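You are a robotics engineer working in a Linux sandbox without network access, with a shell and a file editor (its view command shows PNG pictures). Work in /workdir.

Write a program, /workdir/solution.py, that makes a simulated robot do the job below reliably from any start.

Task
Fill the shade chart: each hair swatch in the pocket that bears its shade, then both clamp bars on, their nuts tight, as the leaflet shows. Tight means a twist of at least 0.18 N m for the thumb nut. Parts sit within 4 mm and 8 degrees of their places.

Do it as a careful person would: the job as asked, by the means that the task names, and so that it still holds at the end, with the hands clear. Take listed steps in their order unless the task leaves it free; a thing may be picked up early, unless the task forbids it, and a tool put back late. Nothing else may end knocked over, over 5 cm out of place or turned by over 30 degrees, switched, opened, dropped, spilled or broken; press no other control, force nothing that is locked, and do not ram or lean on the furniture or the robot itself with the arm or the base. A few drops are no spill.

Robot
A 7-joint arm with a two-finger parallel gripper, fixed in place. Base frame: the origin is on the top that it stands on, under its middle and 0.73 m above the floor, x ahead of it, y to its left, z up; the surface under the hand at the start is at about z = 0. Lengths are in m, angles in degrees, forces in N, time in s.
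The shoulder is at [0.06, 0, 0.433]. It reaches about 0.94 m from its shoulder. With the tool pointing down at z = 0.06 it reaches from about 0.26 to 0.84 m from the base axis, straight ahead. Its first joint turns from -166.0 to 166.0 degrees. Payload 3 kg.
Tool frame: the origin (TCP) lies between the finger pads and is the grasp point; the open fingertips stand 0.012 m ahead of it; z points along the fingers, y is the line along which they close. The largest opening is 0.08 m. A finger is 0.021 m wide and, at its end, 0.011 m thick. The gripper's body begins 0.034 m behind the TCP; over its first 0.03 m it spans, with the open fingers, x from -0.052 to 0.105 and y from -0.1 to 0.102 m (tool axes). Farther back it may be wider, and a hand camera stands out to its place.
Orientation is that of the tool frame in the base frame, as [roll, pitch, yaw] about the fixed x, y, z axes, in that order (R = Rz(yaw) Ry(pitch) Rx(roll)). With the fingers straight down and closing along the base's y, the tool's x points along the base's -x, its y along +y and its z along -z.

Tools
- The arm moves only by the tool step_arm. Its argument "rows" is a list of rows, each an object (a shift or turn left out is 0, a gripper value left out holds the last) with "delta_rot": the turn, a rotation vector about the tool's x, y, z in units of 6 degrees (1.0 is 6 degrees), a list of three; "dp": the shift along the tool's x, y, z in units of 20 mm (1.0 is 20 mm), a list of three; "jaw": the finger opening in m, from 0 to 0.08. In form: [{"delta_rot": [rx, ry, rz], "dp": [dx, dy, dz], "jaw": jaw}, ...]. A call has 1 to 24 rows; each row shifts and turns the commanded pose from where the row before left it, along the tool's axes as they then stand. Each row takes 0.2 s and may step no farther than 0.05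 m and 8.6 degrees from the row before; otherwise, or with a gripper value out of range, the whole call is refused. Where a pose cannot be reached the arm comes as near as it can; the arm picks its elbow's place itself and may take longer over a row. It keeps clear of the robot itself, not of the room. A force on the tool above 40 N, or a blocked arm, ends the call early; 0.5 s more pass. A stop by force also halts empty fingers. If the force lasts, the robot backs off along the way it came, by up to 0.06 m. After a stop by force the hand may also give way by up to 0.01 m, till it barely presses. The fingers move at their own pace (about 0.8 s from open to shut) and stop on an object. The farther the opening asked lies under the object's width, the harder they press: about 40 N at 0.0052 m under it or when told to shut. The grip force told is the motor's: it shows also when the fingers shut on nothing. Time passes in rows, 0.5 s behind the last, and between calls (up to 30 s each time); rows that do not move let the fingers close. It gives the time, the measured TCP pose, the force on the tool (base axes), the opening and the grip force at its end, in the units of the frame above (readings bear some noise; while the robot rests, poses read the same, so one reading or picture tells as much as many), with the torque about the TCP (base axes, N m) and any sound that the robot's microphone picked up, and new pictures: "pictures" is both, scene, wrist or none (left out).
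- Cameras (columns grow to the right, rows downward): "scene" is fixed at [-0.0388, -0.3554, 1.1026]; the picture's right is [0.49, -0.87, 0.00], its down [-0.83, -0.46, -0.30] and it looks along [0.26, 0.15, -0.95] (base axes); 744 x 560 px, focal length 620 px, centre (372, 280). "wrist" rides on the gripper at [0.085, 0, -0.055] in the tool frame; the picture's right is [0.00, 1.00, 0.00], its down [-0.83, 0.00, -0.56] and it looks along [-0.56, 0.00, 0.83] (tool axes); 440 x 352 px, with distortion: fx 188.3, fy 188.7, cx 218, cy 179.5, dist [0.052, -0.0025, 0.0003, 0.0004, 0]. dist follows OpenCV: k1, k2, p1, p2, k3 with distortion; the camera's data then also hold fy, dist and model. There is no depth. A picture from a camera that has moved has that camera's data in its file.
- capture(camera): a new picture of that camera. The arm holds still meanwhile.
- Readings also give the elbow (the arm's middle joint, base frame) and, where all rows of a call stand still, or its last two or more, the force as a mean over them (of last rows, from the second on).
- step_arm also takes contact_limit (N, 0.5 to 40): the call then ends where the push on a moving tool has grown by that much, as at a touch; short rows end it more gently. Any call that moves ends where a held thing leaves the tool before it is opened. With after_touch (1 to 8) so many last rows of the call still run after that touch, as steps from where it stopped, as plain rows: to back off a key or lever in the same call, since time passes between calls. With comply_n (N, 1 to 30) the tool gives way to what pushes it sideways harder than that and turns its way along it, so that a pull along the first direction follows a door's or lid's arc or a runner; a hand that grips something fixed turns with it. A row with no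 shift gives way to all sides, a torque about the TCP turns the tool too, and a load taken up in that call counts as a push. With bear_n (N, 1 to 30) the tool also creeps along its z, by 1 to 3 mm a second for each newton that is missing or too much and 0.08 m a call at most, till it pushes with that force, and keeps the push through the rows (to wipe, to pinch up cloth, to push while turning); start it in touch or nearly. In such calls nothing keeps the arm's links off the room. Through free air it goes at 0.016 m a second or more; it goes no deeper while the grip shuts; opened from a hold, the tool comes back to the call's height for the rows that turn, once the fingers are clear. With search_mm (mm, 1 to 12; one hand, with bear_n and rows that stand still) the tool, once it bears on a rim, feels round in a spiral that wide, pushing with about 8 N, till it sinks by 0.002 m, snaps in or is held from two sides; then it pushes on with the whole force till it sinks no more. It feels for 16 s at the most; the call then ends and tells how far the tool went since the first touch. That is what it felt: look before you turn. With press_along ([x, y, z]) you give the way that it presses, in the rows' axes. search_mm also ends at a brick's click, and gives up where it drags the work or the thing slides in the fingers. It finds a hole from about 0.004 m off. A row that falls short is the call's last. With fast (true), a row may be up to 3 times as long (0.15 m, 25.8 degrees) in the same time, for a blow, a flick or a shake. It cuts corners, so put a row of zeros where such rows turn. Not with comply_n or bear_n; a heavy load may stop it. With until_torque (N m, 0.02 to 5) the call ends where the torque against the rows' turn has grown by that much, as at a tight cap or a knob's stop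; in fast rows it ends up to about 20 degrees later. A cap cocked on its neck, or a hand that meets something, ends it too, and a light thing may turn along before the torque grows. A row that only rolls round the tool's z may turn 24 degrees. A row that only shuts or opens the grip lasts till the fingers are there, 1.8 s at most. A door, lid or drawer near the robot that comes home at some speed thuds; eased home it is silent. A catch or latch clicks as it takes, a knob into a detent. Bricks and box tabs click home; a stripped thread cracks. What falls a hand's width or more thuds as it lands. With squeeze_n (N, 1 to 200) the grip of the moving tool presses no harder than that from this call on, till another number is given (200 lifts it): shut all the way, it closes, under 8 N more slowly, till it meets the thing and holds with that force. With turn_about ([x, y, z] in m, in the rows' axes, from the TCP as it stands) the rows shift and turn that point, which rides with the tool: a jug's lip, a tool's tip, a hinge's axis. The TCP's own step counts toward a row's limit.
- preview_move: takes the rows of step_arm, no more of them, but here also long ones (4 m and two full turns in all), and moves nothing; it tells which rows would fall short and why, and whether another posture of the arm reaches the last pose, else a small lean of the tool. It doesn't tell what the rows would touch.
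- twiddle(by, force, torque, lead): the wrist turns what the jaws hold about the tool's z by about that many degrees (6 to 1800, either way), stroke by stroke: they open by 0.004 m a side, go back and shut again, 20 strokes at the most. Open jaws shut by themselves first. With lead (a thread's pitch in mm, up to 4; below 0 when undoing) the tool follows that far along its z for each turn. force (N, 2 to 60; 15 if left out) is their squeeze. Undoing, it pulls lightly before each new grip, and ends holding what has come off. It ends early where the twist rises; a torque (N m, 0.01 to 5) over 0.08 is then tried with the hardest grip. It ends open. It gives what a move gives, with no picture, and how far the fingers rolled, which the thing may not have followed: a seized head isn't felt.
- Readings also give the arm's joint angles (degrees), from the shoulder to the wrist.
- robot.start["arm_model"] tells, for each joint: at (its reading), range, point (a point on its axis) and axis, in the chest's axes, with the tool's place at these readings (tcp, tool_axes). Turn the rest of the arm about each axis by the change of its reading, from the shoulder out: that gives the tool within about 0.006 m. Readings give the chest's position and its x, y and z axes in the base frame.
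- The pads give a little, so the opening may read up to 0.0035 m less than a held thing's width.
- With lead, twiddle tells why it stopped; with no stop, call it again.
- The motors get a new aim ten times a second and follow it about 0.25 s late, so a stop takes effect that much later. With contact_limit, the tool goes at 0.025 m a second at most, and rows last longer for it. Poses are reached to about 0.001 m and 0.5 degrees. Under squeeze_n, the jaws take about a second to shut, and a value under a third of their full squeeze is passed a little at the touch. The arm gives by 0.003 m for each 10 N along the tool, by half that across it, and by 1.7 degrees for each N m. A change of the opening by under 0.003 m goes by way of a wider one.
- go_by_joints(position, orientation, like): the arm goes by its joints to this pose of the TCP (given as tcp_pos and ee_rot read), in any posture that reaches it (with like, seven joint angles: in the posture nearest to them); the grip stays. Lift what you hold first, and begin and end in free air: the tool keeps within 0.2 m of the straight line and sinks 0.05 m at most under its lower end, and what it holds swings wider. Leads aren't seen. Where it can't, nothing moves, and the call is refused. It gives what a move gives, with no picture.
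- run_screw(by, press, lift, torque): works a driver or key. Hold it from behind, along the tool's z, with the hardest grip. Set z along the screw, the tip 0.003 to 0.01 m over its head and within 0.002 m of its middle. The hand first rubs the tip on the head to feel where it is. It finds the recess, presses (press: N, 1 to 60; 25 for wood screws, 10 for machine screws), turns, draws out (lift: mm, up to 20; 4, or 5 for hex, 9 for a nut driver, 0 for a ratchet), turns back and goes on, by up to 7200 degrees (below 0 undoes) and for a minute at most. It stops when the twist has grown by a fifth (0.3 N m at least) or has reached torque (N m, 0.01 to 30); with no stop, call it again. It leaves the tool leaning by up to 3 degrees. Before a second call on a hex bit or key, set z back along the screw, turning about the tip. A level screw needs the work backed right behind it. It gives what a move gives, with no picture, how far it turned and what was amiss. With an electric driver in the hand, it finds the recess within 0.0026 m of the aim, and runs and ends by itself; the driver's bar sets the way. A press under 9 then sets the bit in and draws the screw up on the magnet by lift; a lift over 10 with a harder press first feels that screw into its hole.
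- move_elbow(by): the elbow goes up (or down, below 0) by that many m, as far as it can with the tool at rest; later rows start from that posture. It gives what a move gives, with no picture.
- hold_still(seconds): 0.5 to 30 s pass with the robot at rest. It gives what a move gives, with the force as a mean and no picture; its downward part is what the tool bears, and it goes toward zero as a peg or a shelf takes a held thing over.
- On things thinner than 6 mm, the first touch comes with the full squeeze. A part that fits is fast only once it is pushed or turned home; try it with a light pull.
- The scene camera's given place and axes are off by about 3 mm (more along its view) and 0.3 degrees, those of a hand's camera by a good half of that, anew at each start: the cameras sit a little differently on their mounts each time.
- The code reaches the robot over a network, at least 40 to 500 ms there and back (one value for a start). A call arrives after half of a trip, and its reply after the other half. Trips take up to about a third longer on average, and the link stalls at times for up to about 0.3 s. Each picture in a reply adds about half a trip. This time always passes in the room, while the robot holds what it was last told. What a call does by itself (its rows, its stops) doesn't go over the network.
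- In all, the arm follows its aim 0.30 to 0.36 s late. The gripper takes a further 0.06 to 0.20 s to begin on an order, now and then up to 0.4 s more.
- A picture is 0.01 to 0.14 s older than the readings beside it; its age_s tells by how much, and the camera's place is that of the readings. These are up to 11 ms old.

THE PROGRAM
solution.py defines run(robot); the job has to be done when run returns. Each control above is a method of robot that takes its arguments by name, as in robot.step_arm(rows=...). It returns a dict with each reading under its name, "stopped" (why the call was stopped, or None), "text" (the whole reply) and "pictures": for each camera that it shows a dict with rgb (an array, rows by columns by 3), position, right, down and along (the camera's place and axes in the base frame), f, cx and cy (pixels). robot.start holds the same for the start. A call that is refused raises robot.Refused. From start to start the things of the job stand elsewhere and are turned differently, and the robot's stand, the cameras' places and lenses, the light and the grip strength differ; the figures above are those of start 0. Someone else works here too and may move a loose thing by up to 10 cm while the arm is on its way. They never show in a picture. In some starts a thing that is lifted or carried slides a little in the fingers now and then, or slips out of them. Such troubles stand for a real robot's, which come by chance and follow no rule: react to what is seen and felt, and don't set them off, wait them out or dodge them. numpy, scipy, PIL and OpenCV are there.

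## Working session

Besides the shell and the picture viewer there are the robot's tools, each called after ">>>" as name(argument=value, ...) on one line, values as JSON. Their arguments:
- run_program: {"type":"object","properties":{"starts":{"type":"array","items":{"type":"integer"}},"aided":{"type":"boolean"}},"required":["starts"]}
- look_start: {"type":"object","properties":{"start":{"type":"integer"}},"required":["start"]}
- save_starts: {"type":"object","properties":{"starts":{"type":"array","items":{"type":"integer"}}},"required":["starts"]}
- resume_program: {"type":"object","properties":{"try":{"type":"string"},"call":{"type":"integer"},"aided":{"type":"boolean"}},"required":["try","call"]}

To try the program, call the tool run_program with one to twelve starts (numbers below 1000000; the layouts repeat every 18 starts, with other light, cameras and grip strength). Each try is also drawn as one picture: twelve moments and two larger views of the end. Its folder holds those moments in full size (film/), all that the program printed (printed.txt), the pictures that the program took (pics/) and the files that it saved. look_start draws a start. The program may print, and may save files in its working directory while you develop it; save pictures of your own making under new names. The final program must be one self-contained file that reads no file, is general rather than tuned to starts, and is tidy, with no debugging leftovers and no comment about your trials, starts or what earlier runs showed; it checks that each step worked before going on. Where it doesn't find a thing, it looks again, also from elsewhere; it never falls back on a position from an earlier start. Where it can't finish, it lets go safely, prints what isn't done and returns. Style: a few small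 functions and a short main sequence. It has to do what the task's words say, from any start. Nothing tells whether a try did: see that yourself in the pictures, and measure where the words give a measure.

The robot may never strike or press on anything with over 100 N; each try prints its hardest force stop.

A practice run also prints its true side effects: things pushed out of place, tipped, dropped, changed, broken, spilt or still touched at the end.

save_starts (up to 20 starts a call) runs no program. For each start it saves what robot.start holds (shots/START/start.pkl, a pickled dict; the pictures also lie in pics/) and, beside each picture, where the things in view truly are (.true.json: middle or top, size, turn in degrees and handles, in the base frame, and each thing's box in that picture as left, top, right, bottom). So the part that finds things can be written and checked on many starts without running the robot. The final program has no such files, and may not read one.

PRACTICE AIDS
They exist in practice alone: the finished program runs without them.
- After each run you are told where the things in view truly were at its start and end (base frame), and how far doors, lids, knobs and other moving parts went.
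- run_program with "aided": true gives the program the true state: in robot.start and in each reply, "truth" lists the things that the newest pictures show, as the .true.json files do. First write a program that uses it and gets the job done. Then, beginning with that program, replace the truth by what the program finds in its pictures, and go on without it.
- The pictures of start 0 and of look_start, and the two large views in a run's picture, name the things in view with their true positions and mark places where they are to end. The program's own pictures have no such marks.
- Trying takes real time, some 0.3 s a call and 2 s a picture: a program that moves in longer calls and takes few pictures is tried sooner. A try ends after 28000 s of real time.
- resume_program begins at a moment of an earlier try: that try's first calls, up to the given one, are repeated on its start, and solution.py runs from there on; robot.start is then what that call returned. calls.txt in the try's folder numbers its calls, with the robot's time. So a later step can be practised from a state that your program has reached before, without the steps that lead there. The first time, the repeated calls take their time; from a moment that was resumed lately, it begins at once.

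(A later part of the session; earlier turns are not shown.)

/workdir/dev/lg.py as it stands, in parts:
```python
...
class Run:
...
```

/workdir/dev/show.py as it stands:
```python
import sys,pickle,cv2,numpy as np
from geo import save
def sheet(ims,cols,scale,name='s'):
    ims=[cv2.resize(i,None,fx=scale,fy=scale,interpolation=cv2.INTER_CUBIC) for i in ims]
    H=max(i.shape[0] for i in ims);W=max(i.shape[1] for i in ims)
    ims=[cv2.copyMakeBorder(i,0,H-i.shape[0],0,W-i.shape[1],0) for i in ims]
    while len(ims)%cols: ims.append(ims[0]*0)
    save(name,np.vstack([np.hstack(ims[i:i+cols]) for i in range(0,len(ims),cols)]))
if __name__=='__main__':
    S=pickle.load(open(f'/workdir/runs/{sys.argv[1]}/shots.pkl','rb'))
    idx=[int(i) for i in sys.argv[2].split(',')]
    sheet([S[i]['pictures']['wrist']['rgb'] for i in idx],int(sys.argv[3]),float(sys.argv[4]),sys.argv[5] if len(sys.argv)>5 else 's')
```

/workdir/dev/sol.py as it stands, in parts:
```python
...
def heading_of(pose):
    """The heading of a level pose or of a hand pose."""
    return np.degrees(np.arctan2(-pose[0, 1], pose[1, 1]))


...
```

>>> run_program(starts=[0,8,16,3], aided=true)

```text
start 0: the program ran to its end; ended at 709 s after 261 calls; force stops 0; side effects: none; picture: runs/017_start0/film.png
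truly, at the start (base frame, m): black hair swatch middle [0.376, 0.142, 0.009], turned -85.0 degrees; brown hair swatch middle [0.427, -0.365, 0.009], turned -110.0 degrees; gold hair swatch middle [0.24, 0.251, 0.009], turned -122.0 degrees; cream hair swatch middle [0.117, -0.306, 0.009], turned -91.0 degrees; grey hair swatch middle [0.285, -0.54, 0.009], turned -79.0 degrees; orange hair swatch middle [0.4, 0.227, 0.009], turned -93.0 degrees; red hair swatch middle [0.064, -0.451, 0.009], turned -108.0 degrees; purple hair swatch middle [0.253, -0.359, 0.009], turned -81.0 degrees; blue hair swatch middle [0.437, 0.305, 0.009], turned -97.0 degrees; green hair swatch middle [0.2, -0.418, 0.009], turned -119.0 degrees; clamp bar middle [0.35, 0.107, 0.006], turned -3.0 degrees; clamp bar middle [0.279, -0.31, 0.006], turned -10.0 degrees; thumb nut middle [0.5, 0.17, 0.009], turned -96.0 degrees; thumb nut middle [0.353, -0.465, 0.009], turned -70.0 degrees; leaflet middle [0.593, -0.145, 0.133], turned -100.0 degrees
truly, at the end (base frame, m): brown hair swatch middle [0.427, -0.365, 0.009], turned -110.0 degrees; cream hair swatch middle [0.117, -0.306, 0.009], turned -91.0 degrees; grey hair swatch middle [0.285, -0.54, 0.009], turned -79.0 degrees; red hair swatch middle [0.064, -0.451, 0.009], turned -108.0 degrees; pink hair swatch middle [0.184, 0.129, 0.009], turned -81.0 degrees; purple hair swatch middle [0.253, -0.359, 0.009], turned -81.0 degrees; green hair swatch middle [0.2, -0.418, 0.009], turned -119.0 degrees; clamp bar middle [0.257, -0.084, 0.035], turned 80.0 degrees; clamp bar middle [0.36, -0.102, 0.035], turned -100.0 degrees; thumb nut middle [0.36, -0.103, 0.05], turned 158.0 degrees; thumb nut middle [0.257, -0.084, 0.05], turned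 -63.0 degrees; leaflet middle [0.593, -0.145, 0.133], turned -100.0 degrees
far bar: it has shifted between the fingers
far bar: it has shifted between the fingers
far nut: it does not lie where it was seen
near nut: there is no room to get there

start 8: the program ran to its end; ended at 610 s after 202 calls; force stops 0; side effects: none; picture: runs/017_start8/film.png
truly, at the start (base frame, m): black hair swatch middle [0.455, 0.203, 0.009], turned -84.0 degrees; brown hair swatch middle [0.3, -0.291, 0.009], turned -119.0 degrees; cream hair swatch middle [0.174, -0.271, 0.009], turned -77.0 degrees; grey hair swatch middle [0.436, -0.424, 0.009], turned -122.0 degrees; orange hair swatch middle [0.376, 0.288, 0.009], turned -87.0 degrees; red hair swatch middle [0.259, -0.46, 0.009], turned -81.0 degrees; pink hair swatch middle [0.258, 0.256, 0.009], turned -126.0 degrees; purple hair swatch middle [0.319, -0.211, 0.009], turned -110.0 degrees; blue hair swatch middle [0.471, 0.382, 0.009], turned -98.0 degrees; teal hair swatch middle [0.273, 0.415, 0.009], turned -106.0 degrees; green hair swatch middle [0.119, -0.347, 0.009], turned -74.0 degrees; clamp bar middle [0.358, 0.19, 0.006], turned -10.0 degrees; clamp bar middle [0.28, -0.239, 0.006], turned -10.0 degrees; thumb nut middle [0.55, 0.238, 0.009], turned -87.0 degrees; thumb nut middle [0.484, -0.348, 0.009], turned -111.0 degrees; leaflet middle [0.589, -0.072, 0.133], turned -100.0 degrees
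truly, at the end (base frame, m): brown hair swatch middle [0.3, -0.291, 0.009], turned -119.0 degrees; cream hair swatch middle [0.174, -0.271, 0.009], turned -77.0 degrees; grey hair swatch middle [0.436, -0.424, 0.009], turned -122.0 degrees; orange hair swatch middle [0.376, 0.288, 0.009], turned -87.0 degrees; red hair swatch middle [0.259, -0.46, 0.009], turned -81.0 degrees; pink hair swatch middle [0.258, 0.256, 0.009], turned -126.0 degrees; purple hair swatch middle [0.319, -0.211, 0.009], turned -110.0 degrees; blue hair swatch middle [0.471, 0.382, 0.009], turned -98.0 degrees; teal hair swatch middle [0.273, 0.415, 0.009], turned -106.0 degrees; green hair swatch middle [0.119, -0.347, 0.009], turned -74.0 degrees; clamp bar middle [0.361, -0.033, 0.035], turned 80.0 degrees; clamp bar middle [0.257, -0.013, 0.035], turned -100.0 degrees; thumb nut middle [0.36, -0.032, 0.05], turned -167.0 degrees; thumb nut middle [0.257, -0.013, 0.05], turned -102.0 degrees; leaflet middle [0.599, -0.076, 0.133], turned -98.0 degrees
far bar: it has shifted between the fingers

start 16: the program ran to its end; ended at 696 s after 284 calls; force stops 0; side effects: none; picture: runs/017_start16/film.png
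truly, at the start (base frame, m): black hair swatch middle [0.237, 0.416, 0.009], turned -49.0 degrees; brown hair swatch middle [0.498, -0.017, 0.009], turned -84.0 degrees; gold hair swatch middle [-0.081, 0.296, 0.009], turned -60.0 degrees; cream hair swatch middle [0.308, -0.164, 0.009], turned -26.0 degrees; grey hair swatch middle [0.608, -0.143, 0.009], turned -33.0 degrees; orange hair swatch middle [0.099, 0.421, 0.009], turned -47.0 degrees; red hair swatch middle [0.429, -0.267, 0.009], turned -82.0 degrees; pink hair swatch middle [0.032, 0.293, 0.009], turned -64.0 degrees; purple hair swatch middle [0.526, -0.106, 0.009], turned -56.0 degrees; blue hair swatch middle [0.093, 0.532, 0.009], turned -66.0 degrees; teal hair swatch middle [-0.026, 0.44, 0.009], turned -27.0 degrees; green hair swatch middle [0.4, -0.197, 0.009], turned -80.0 degrees; clamp bar middle [0.169, 0.338, 0.006], turned 35.0 degrees; clamp bar middle [0.417, -0.021, 0.006], turned 35.0 degrees; thumb nut middle [0.215, 0.487, 0.009], turned -76.0 degrees; thumb nut middle [0.59, -0.022, 0.009], turned -18.0 degrees
truly, at the end (base frame, m): black hair swatch middle [0.237, 0.416, 0.009], turned -49.0 degrees; brown hair swatch middle [0.453, -0.076, 0.009], turned -87.0 degrees; gold hair swatch middle [-0.081, 0.296, 0.009], turned -60.0 degrees; cream hair swatch middle [0.308, -0.164, 0.009], turned -26.0 degrees; orange hair swatch middle [0.099, 0.421, 0.009], turned -47.0 degrees; red hair swatch middle [0.429, -0.267, 0.009], turned -82.0 degrees; pink hair swatch middle [0.032, 0.293, 0.009], turned -64.0 degrees; blue hair swatch middle [0.093, 0.532, 0.009], turned -66.0 degrees; teal hair swatch middle [-0.026, 0.44, 0.009], turned -27.0 degrees; green hair swatch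 middle [0.4, -0.197, 0.009], turned -80.0 degrees; clamp bar middle [0.328, 0.182, 0.035], turned -55.0 degrees; clamp bar middle [0.241, 0.122, 0.035], turned -55.0 degrees; thumb nut middle [0.327, 0.182, 0.05], turned -174.0 degrees; thumb nut middle [0.241, 0.122, 0.05], turned -13.0 degrees; leaflet middle [0.514, 0.329, 0.133], turned -56.0 degrees
near bar: the arm did not get there: stopped in row 8: the held thing left the tool; the commanded pose is now the measured one
far nut: it does not lie where it was seen
far nut: it does not lie where it was seen
far nut: it does not lie where it was seen

start 3: the program ran to its end; ended at 541 s after 206 calls; force stops 0; side effects: none; picture: runs/017_start3/film.png
truly, at the start (base frame, m): black hair swatch middle [0.452, 0.093, 0.009], turned -98.0 degrees; brown hair swatch middle [0.386, -0.397, 0.009], turned -84.0 degrees; cream hair swatch middle [0.088, -0.269, 0.009], turned -70.0 degrees; grey hair swatch middle [0.253, -0.521, 0.009], turned -65.0 degrees; orange hair swatch middle [0.47, 0.225, 0.009], turned -109.0 degrees; red hair swatch middle [0.086, -0.425, 0.009], turned -87.0 degrees; purple hair swatch middle [0.194, -0.33, 0.009], turned -137.0 degrees; blue hair swatch middle [0.431, 0.333, 0.009], turned -87.0 degrees; green hair swatch middle [0.189, -0.42, 0.009], turned -98.0 degrees; clamp bar middle [0.263, 0.125, 0.006], turned -1.0 degrees; clamp bar middle [0.279, -0.31, 0.006], turned -10.0 degrees; thumb nut middle [0.495, 0.147, 0.009], turned -71.0 degrees; thumb nut middle [0.483, -0.413, 0.009], turned -112.0 degrees; leaflet middle [0.593, -0.145, 0.133], turned -100.0 degrees
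truly, at the end (base frame, m): black hair swatch middle [0.452, 0.093, 0.009], turned -98.0 degrees; brown hair swatch middle [0.386, -0.397, 0.009], turned -84.0 degrees; cream hair swatch middle [0.088, -0.269, 0.009], turned -70.0 degrees; grey hair swatch middle [0.253, -0.521, 0.009], turned -65.0 degrees; orange hair swatch middle [0.47, 0.225, 0.009], turned -109.0 degrees; red hair swatch middle [0.086, -0.425, 0.009], turned -87.0 degrees; purple hair swatch middle [0.194, -0.33, 0.009], turned -137.0 degrees; blue hair swatch middle [0.431, 0.333, 0.009], turned -87.0 degrees; green hair swatch middle [0.189, -0.42, 0.009], turned -98.0 degrees; clamp bar middle [0.257, -0.084, 0.035], turned 80.0 degrees; clamp bar middle [0.359, -0.103, 0.035], turned -100.0 degrees; thumb nut middle [0.36, -0.103, 0.05], turned 166.0 degrees; thumb nut middle [0.257, -0.084, 0.05], turned -106.0 degrees; leaflet middle [0.611, -0.137, 0.133], turned -96.0 degrees
near bar: it has shifted between the fingers
```

```bash
cd /workdir; grep -v "\] go \|step " runs/017_start3/log.txt | cut -c1-190 | awk '!/turned/ || (NR%3==0)' | tail -85
```

```text
[  25   42.0] chart [308.17 -93.23] -10.4038 0.9337 6
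[  25   42.0] ===== far bar
[  27   54.8] seen bar [ 279.07 -309.67] -10.35 0.9523 ('clamp bar', array([0. , 0.3]), np.float64(-0.3))
[  27   54.8] grip 0 10.0 0.0 0.028
[  33   63.4] gripped 0.0154
[  33   63.4] slide 0.6 ('clamp bar', array([-0.4, -0.2]), np.float64(-0.3))
[  35   68.6] carried 0.0154 0.8297 0.8297
[  38   74.3] lowered [-0.47  0.24 -0.6 ] [0.1, -1.0, -0.1]
[  41   78.3] sits 0.2115 0.5938
[  41   78.3] ===== near bar
[  43   82.5] seen bar [262.88 125.29] -1.5 0.9886 ('clamp bar', array([-0.1,  0.3]), np.float64(-0.5))
[  43   82.5] grip 7 40.0 0.03 0.028
[  49   91.5] gripped 0.015
[  49   91.5] slide -1.2 ('clamp bar', array([0.1, 0.3]), np.float64(-0.4))
[  51   98.2] carried 0.015 0.3969 0.3969
[  51   98.2] SETBACK near bar it has shifted between the fingers
[  57  111.2] seen bar [343.35 205.79] 36.15 0.9947 ('clamp bar', array([-0.6,  0.2]), np.float64(0.1))
[  57  111.2] grip 11 40.0 0.06 0.028
[  63  120.5] gripped 0.0148
[  63  120.5] slide -0.9 ('clamp bar', array([0.1, 0.6]), np.float64(-0.1))
[  65  125.3] carried 0.0148 0.7886 0.7976
[  68  131.1] lowered [-0.06  0.15 -0.2 ] [-0.1, -0.2, 1.0]
[  71  134.4] sits 0.7785 0.7785
[  71  134.4] ===== far nut
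[  73  137.9] seen nut [496.08 147.78] -0.0 0.8981 ('thumb nut', array([-0.4,  1.3]), np.float64(71.0))
[  73  137.9] grip 0 20.0 0.0 0.04
[  79  147.3] gripped 0.0252
[  79  147.3] slide -2.2 ('thumb nut', array([ 1.4, -0.6]), np.float64(146.1))
[  82  154.8] carried 0.0252 0.5917 0.6726
[  85  158.9] lowered [ 0.79 -0.41 11.6 ] [0.9, -0.5, 0.0]
[  86  164.1] felt [-1.53  0.59  5.7 ] stopped in row 4: it sank and bears again, or is held from t
[  87  165.8] range 0 71.0886 -108.9114
[  92  180.4] turned -109.1 [ 0.29  0.01 -0.3 ] [-1.2, 0.2, 0.7] [-0.03, -0.01, 0.01] 0.025 11.6 
[  98  209.4] turned -109.1 [ 0.29 -0.49 -0.1 ] [-1.4, 0.7, -0.2] [-0.04, -0.02, 0.02] 0.0248 8.8 
[ 104  241.0] turned -109.0 [ 0.39 -0.09 -0.2 ] [-1.2, 1.4, -0.9] [-0.02, -0.06, -0.05] 0.0246 8.6 
[ 110  272.5] turned -109.3 [ 0.29 -0.29  0.3 ] [-1.4, -2.3, 0.5] [-0.03, 0.05, 0.02] 0.0246 8.8 
[ 114  291.8] stopped -104.4 [0.29 0.01 0.3 ] [0.1, 0.3, -0.5] [0.0, -0.04, -0.13] 0.0249 8.7 stopped in row 24: the torque grew by th
[ 116  299.0] shut 71.6 [ 0.29  0.01 -0.4 ] [-2.8, 1.3, -0.6] [-0.1, 0.21, 0.12] 0.0244 42.5 
[ 117  302.8] tight 58.6 [ 0.29 -0.09 -0.4 ] [-0.5, -1.5, 3.2] [0.03, -0.03, -0.17] 0.0244 43.2 stopped in row 8: the torque grew by the
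[ 119  306.0] shut 71.2 [ 0.29 -0.09  0.4 ] [-0.2, 0.7, 0.0] [-0.08, 0.12, -0.1] 0.0251 43.4 
[ 120  308.0] tight 60.8 [ 0.29 -0.09  0.4 ] [-0.8, 2.7, 7.5] [0.17, 0.32, -0.27] 0.0242 42.6 stopped in row 7: the torque grew by the
[ 122  311.0] shut 71.8 [-0.11 -0.79 -0.8 ] [3.3, -0.3, 5.7] [0.14, -0.05, -0.11] 0.0252 42.6 
[ 123  315.6] tight 52.9 [ 0.09 -0.09 -0.5 ] [0.1, 3.1, -0.4] [0.03, 0.3, -0.01] 0.0243 42.8 stopped in row 11: the torque grew by th
[ 126  321.5] sits 0.0087 0.5896
[ 126  321.5] ===== near nut
[ 128  326.4] seen nut [ 484.56 -414.01] -0.0 0.8198 ('thumb nut', array([0.4, 1.8]), np.float64(112.0))
[ 128  326.4] grip 1 30.0 0.0 0.04
[ 134  338.3] gripped 0.0258
[ 134  338.3] slide -3.8 ('thumb nut', array([-1.3, -1. ]), np.float64(53.8))
[ 137  346.0] carried 0.0258 0.8617 0.8617
[ 140  350.5] lowered [-0.92  0.22  5.6 ] [-1.6, 1.6, 1.7]
[ 141  351.9] range 20 56.919 -68.081
[ 146  363.6] turned -68.2 [-0.14  0.75  0.13] [0.9, 5.0, 0.5] [0.02, -0.02, 0.02] 0.0264 9.3 
[ 152  387.2] turned -67.9 [-0.04 -0.25  0.13] [2.4, -0.2, -0.3] [0.0, 0.01, 0.01] 0.0254 10.5 
[ 158  410.2] turned -68.1 [ 0.06  0.35 -0.07] [0.7, 2.4, -0.9] [0.01, -0.04, 0.04] 0.0247 7.3 
[ 164  434.1] turned -68.0 [ 0.06  0.25 -0.17] [3.0, 1.2, -0.2] [-0.02, -0.06, 0.06] 0.026 10.5 
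[ 170  457.2] turned -67.9 [-0.04  0.15  0.13] [4.0, 4.0, 0.7] [0.03, -0.05, 0.01] 0.0265 10.8 
[ 176  480.9] turned -68.1 [-0.04  0.25  0.03] [2.2, 3.0, -1.0] [-0.02, 0.0, 0.05] 0.0257 9.5 
[ 182  502.9] stopped 56.3 [-0.44 -0.65  0.03] [0.6, 1.5, -0.1] [0.02, 0.0, -0.04] 0.0258 10.6 stopped in row 3: the torque grew by the
[ 184  505.6] shut 57.6 [-0.54 -0.85 -0.07] [2.0, -2.3, -0.2] [-0.13, -0.15, 0.05] 0.0247 43.2 
[ 185  506.6] tight 57.1 [-0.64 -0.95 -0.07] [0.8, -0.2, 0.0] [0.03, 0.03, -0.04] 0.025 43.0 stopped in row 2: the torque grew by the
[ 187  509.8] shut 57.5 [ 0.16  0.05 -0.27] [0.7, 0.6, 2.6] [0.11, 0.04, -0.04] 0.0248 43.2 
[ 188  512.7] tight 45.3 [ 0.26  0.05 -0.17] [-0.5, -0.4, -0.1] [-0.18, -0.12, 0.0] 0.0247 43.2 stopped in row 8: the torque grew by the
[ 190  515.6] shut 56.9 [ 0.26  0.15 -0.07] [0.5, 1.5, 7.4] [0.04, 0.0, -0.14] 0.0247 42.5 
[ 191  517.2] tight 51.0 [ 0.36  0.25 -0.17] [0.2, 0.9, 1.7] [0.06, 0.01, -0.43] 0.0242 43.1 stopped in row 5: the torque grew by the
[ 194  522.1] sits 0.3336 0.5835
[ 206  541.2] END real 547.4315 cpu 25.615
```

```bash
cd /workdir/dev; cat > t13.py <<'EOF'
import sys
from sol import *
from lg import Run
for name in sys.argv[1:]:
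    R=Run('/workdir/runs/'+name);last=None;prev=None
    for n,nm,k,r in R.log:
        for t in r.get('truth') or []:
            if t['name']=='leaflet':
                if (t['centre'],t['yaw'])!=last: print(name,'seen before at',prev,'now',n,t['centre'],t['yaw'])
                last=(t['centre'],t['yaw']);prev=n
    L=R.bench['leaflet'];print('model',L[:,:3,3].mean(0)*1e3,heading_of(L[0]@np.diag(1/np.r_[np.linalg.norm(L[0][:3,:3],axis=0),1])))
EOF
python t13.py 017_start3 017_start8 017_start0 017_start16
```

```text
017_start3 seen before at None now 1 [0.593, -0.145, 0.133] -100.0
017_start3 seen before at 129 now 130 [0.607, -0.139, 0.133] -97.0
017_start3 seen before at 132 now 133 [0.611, -0.137, 0.133] -96.0
model [ 592.32 -145.1   132.97] -10.356770131709213
017_start8 seen before at None now 1 [0.589, -0.072, 0.133] -100.0
017_start8 seen before at 132 now 133 [0.593, -0.074, 0.133] -99.0
017_start8 seen before at 135 now 136 [0.599, -0.076, 0.133] -98.0
model [588.91 -69.05 132.97] -10.301481690990471
017_start0 seen before at None now 1 [0.593, -0.145, 0.133] -100.0
model [ 591.77 -145.81  132.97] -10.475135142880694
model [511.39 329.62 132.97] 34.7048806125168
```

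```bash
cd /workdir; ls dev dev/src runs | head -150; wc dev/src/*.py; cat dev/build.sh; cat dev/dbg.py; cat dev/src/a_model.py
```

```text
dev:
base.py
build.sh
c1.py
c2.py
cal.py
cal0.pkl
cal2.py
charts.pkl
dbg.py
fake.py
final.py
geo.py
h1.py
h2.py
h_a.txt
h_b.txt
layouts.pkl
lg.py
m0.png
m1.png
m2.png
mont.py
o.png
ov.py
ov2.py
ov3.py
parts.pkl
res.py
s1.png
s2.png
s3.png
shades.pkl
show.py
sol.py
src
src_old
t1.py
t10.py
t11.py
t12.py
t13.py
t2.py
t3.py
t4.py
t5.py
t6.py
t7.py
t8.py
t9.py
t9f.py
tr.py
v1.py
v2.py
v3.py
v4.py
v5.py
v6.py
x1.py
x2.py
x3.py
x4.py
x5.py
x6.py
x7.py
z0.png

dev/src:
a_model.py
b_vision.py
c_motion.py
d_bench.py
e_job.py

runs:
002_start9
003_start0
004_start0
005_start0
006_start0
007_start0
007_start1
007_start2
007_start3
007_start4
007_start5
007_start6
007_start7
007_start8
008_start10
008_start11
008_start12
008_start13
008_start14
008_start15
008_start16
008_start17
008_start9
009_start0
009_start12
009_start15
009_start16
009_start17
009_start2
009_start3
009_start8
009_start9
010_start16
010_start8
011_start0
012_start0
012_start1
012_start4
013_start4
014_start0
014_start4
015_start0
015_start1
015_start16
015_start8
016_start1
017_start0
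017_start16
017_start3
017_start8
  157   838  5772 dev/src/a_model.py
  380  2473 18783 dev/src/b_vision.py
  165   906  7177 dev/src/c_motion.py
  148  1015  8386 dev/src/d_bench.py
  303  1794 14520 dev/src/e_job.py
 1153  7026 54638 total
cd /workdir/dev; cat src/*.py dbg.py > sol.py; cp sol.py ../solution.py; cat src/*.py | grep -v '#DBG' > final.py


import pickle, time, traceback
np.set_printoptions(suppress=True, precision=2, linewidth=220)
_S = {'n': 0, 'clock': 0, 'log': [], 'truth': None, 'file': None}
def note(*a):
    if _S['file'] is None: return
    print(f"[{_S['n']:4d} {_S['clock']:6.1f}]", *[round(float(x), 4) if isinstance(x, (float, np.floating)) else x for x in a], file=_S['file'], flush=True)
def truth_gap(part):
    best = None
    for t in _S['truth'] or []:
        if part.kind in t['name']:
            sw = part.kind == 'swatch'
            P = level(*t['centre'][:2], 0, t['yaw'] + (90 if sw else 0)) @ level(.028 if sw else 0)
            if best is None or apart(P, part.pose) < best[0]:
                e = between(P, part.pose); best = (apart(P, part.pose), t['name'], (e[:2, 3] * 1e3).round(1), round(heading_of(e), 1))
    return best and best[1:]
class _Spy:
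    def __init__(self, robot): self._r = robot; self.start = robot.start; self.Refused = robot.Refused
    def __getattr__(self, name):
        def call(**k):
            try: r = getattr(self._r, name)(**k)
            finally: _S['n'] += 1
            _S['clock'] = r.get('clock', _S['clock'])
            if r.get('truth'): _S['truth'] = r['truth']
            c = dict(r)
            if c.get('pictures'): c['pictures'] = {n: {a: b for a, b in p.items() if a != 'rgb'} for n, p in c['pictures'].items()}
            _S['log'].append((_S['n'], name, k, c))
            if name == 'preview_move' and 'every row is in reach' not in r['text']: note('PREVIEW', r['text'][:200].replace('\n', ' '))
            if r.get('sound') or 'sound' in r['text']: note('SOUND', [l for l in r['text'].split('\n') if 'sound' in l])
            return r
        return call
_run = run
_Bench_init = Bench.__init__
def _init(self, robot): _Bench_init(self, robot); _S['bench'] = self
Bench.__init__ = _init
def run(robot):
    _S['file'] = open('log.txt', 'w'); t = time.time()
    try: _run(_Spy(robot))
    except Exception: note(traceback.format_exc()); print(traceback.format_exc()[-300:])
    finally:
        note('END real', time.time() - t, 'cpu', time.process_time())
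        b = _S.get('bench')
        pickle.dump({'log': _S['log'], 'bench': b and {k: ([vars(p) for p in v] if isinstance(v, list) else v) for k, v in vars(b).items() if k not in ('arm', 'held', 'table')}}, open('log.pkl', 'wb'))
"""Fills the hair shade chart: twelve swatches, two clamp bars, two thumb nuts.

Poses are 4 x 4 matrices in the base frame, lengths are in m and angles in degrees. A part's own
frame stands on its underside: in the middle of a swatch's tag with the loop along -x, in the
middle of a bar with x along it, on the axis of a nut. The chart's frame stands on the table
between its two rows, with x away from the robot.
"""
import itertools
from dataclasses import dataclass

import cv2
import numpy as np
from scipy.ndimage import gaussian_filter1d, map_coordinates, maximum_filter
from scipy.optimize import least_squares, linear_sum_assignment
from scipy.spatial import Delaunay
from scipy.spatial.transform import Rotation

MM = 0.001


# ---------------------------------------------------------------- poses and boxes

def level(x=0., y=0., z=0., heading=0.):
    """The pose of something that lies level."""
    pose = np.eye(4)
    pose[:3, :3] = Rotation.from_euler('z', heading, degrees=True).as_matrix()
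    pose[:3, 3] = x, y, z
    return pose


def twist(shift=(0, 0, 0), turn=(0, 0, 0)):
    """The pose made by a shift and a rotation vector."""
    pose = level(*shift)
    pose[:3, :3] = Rotation.from_rotvec(turn, degrees=True).as_matrix()
    return pose


def hand_pose(x, y, z, heading, lean=0.):
    """Fingers down, the camera looking along the heading, the wrist leaning that way too."""
    return level(x, y, z, heading) @ twist(turn=(0, 180 + lean, 0))


def raised(pose, height):
    return level(z=height) @ pose


def heading_of(pose):
    """The heading of a level pose or of a hand pose."""
    return np.degrees(np.arctan2(-pose[0, 1], pose[1, 1]))


def turn_of(pose):
    return Rotation.from_matrix(pose[:3, :3]).as_rotvec(degrees=True)


def between(first, second):
    """The second pose in the frame of the first."""
    return np.linalg.inv(first) @ second


def apart(first, second):
    return np.linalg.norm(first[:2, 3] - second[:2, 3])


def wrapped(angle):
    return (angle + 180) % 360 - 180


def placed(pose, points):
    return np.asarray(points) @ pose[:3, :3].T + pose[:3, 3]


def lattice(xs, ys, zs):
    """All points with these coordinates in mm."""
    return np.stack(np.meshgrid(xs, ys, zs, indexing='ij'), -1).reshape(-1, 3) * MM


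def boxes(*spans):
    """Boxes from (x0, x1, y0, y1, z0, z1) in mm, each as the map of the unit cube onto it."""
    ends = np.reshape(spans, (-1, 3, 2)) * MM
    return np.array([level(*e.mean(1)) @ np.diag([*np.ptp(e, axis=1) / 2, 1]) for e in ends])


def corners(box):
    return placed(box, list(itertools.product((-1, 1), repeat=3)))


def clearance(first, second):
    """The least gap between two sets of boxes, by separating axes; below 0 they overlap."""
    first, second = first.reshape(-1, 4, 4), second.reshape(-1, 4, 4)
    radius = [np.linalg.norm(b[:, :3, :3], axis=(1, 2)) for b in (first, second)]
    offset = first[:, None, :3, 3] - second[None, :, :3, 3]
    i, j = np.nonzero(np.linalg.norm(offset, axis=2) < radius[0][:, None] + radius[1] + 0.05)
    if not len(i):
        return 0.05
    a, b = first[i, :3, :3].swapaxes(1, 2), second[j, :3, :3].swapaxes(1, 2)
    axes = np.concatenate([a, b, np.cross(a[:, :, None], b[:, None]).reshape(-1, 9, 3)], 1)
    axes /= np.linalg.norm(axes, axis=2, keepdims=True) + 1e-15
    reach = np.abs(axes @ np.concatenate([a, b], 1).swapaxes(1, 2)).sum(2)
    gaps = np.abs(axes @ offset[i, j, :, None])[..., 0] - reach
    return np.where(reach > 1e-4, gaps, -1).max(1).min()


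# ---------------------------------------------------------------- the things of the job

ROWS = (52.5, -52.5)
POCKETS = [(x, y) for x in ROWS for y in (114, 76, 38, -38, -76, -114)]
PINS = (143.5, -143.5)
BOARD = (-128.6, 109.8, -164, 164, 0, 10)
CHART = boxes(BOARD, (-21, 1, -185, 185, 0, 5),
              *[(x - 10, x + 10, -127, 127, 10, 16) for x in ROWS],
              *[(x - 6.5, x + 6.5, y - 6.5, y + 6.5, 10, 29) for x in ROWS for y in (0, *PINS)],
              *[(x - 3, x + 3, y - 3, y + 3, 29, 43 if y else 53) for x in ROWS for y in (0, *PINS)])
LEAFLET = np.concatenate([level(side * 0.097) @ twist(turn=(0, -side * 20, 0))
                          @ boxes((-3, 3, -210, 210, 0, 283)) for side in (-1, 1)])
SHAPES = {'swatch': boxes((-7, 7, -9, 9, 0, 18), (-25, -7, -7, 7, 0, 13), (-63, -25, -13, 13, 0, 14)),
          'bar': boxes((-153, 153, -8, 8, 0, 12)),
          'nut': boxes((-13, 13, -13, 13, 0, 18))}

TABLE = boxes((-900, 900, -900, 900, -50, 0))
CLUTTER = boxes((-900, 900, -900, 900, -50, 22))
NOTHING = np.zeros((0, 4, 4))

SHOULDER = np.array([0.06, 0., 0.433])
MID_ROLL, ROLL_RANGE = 45, 153
STAND = boxes((-200, 145, -130, 220, 70, 100), (-100, 135, -95, 95, 100, 500),
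              (-200, -120, 90, 170, 100, 1100))
HAND = np.concatenate([boxes((-24, 24, -102, 102, -60, -35), (-34, 34, -102, 102, -160, -60),
                             (-55, 55, -55, 55, -300, -105), (30, 85, -7, 7, -105, -62)),
                       twist((0.085, 0, -0.055), (0, -34, 0)) @ boxes((-13, 13, -13, 13, -25, 1))])


def fingers(opening):
    inner = opening / MM / 2
    return boxes(*[(-10.5, 10.5, *sorted((side * inner, side * (inner + thick))), *reach)
                   for side in (-1, 1) for thick, reach in ((13, (-4, 12)), (25, (-34, -4)))])


@dataclass(eq=False)
class Part:
    """A loose part or a seat. Face is the picture of its top, quarters the turns that would set it upright."""
    kind: str
    pose: np.ndarray
    score: float = 0.
    colour: np.ndarray = None
    name: str = ''
    face: np.ndarray = None
    quarters: int = 0

    def boxes(self):
        return self.pose @ SHAPES[self.kind]


def solids(parts):
    return np.concatenate([NOTHING, *(part.boxes() for part in parts)])
```

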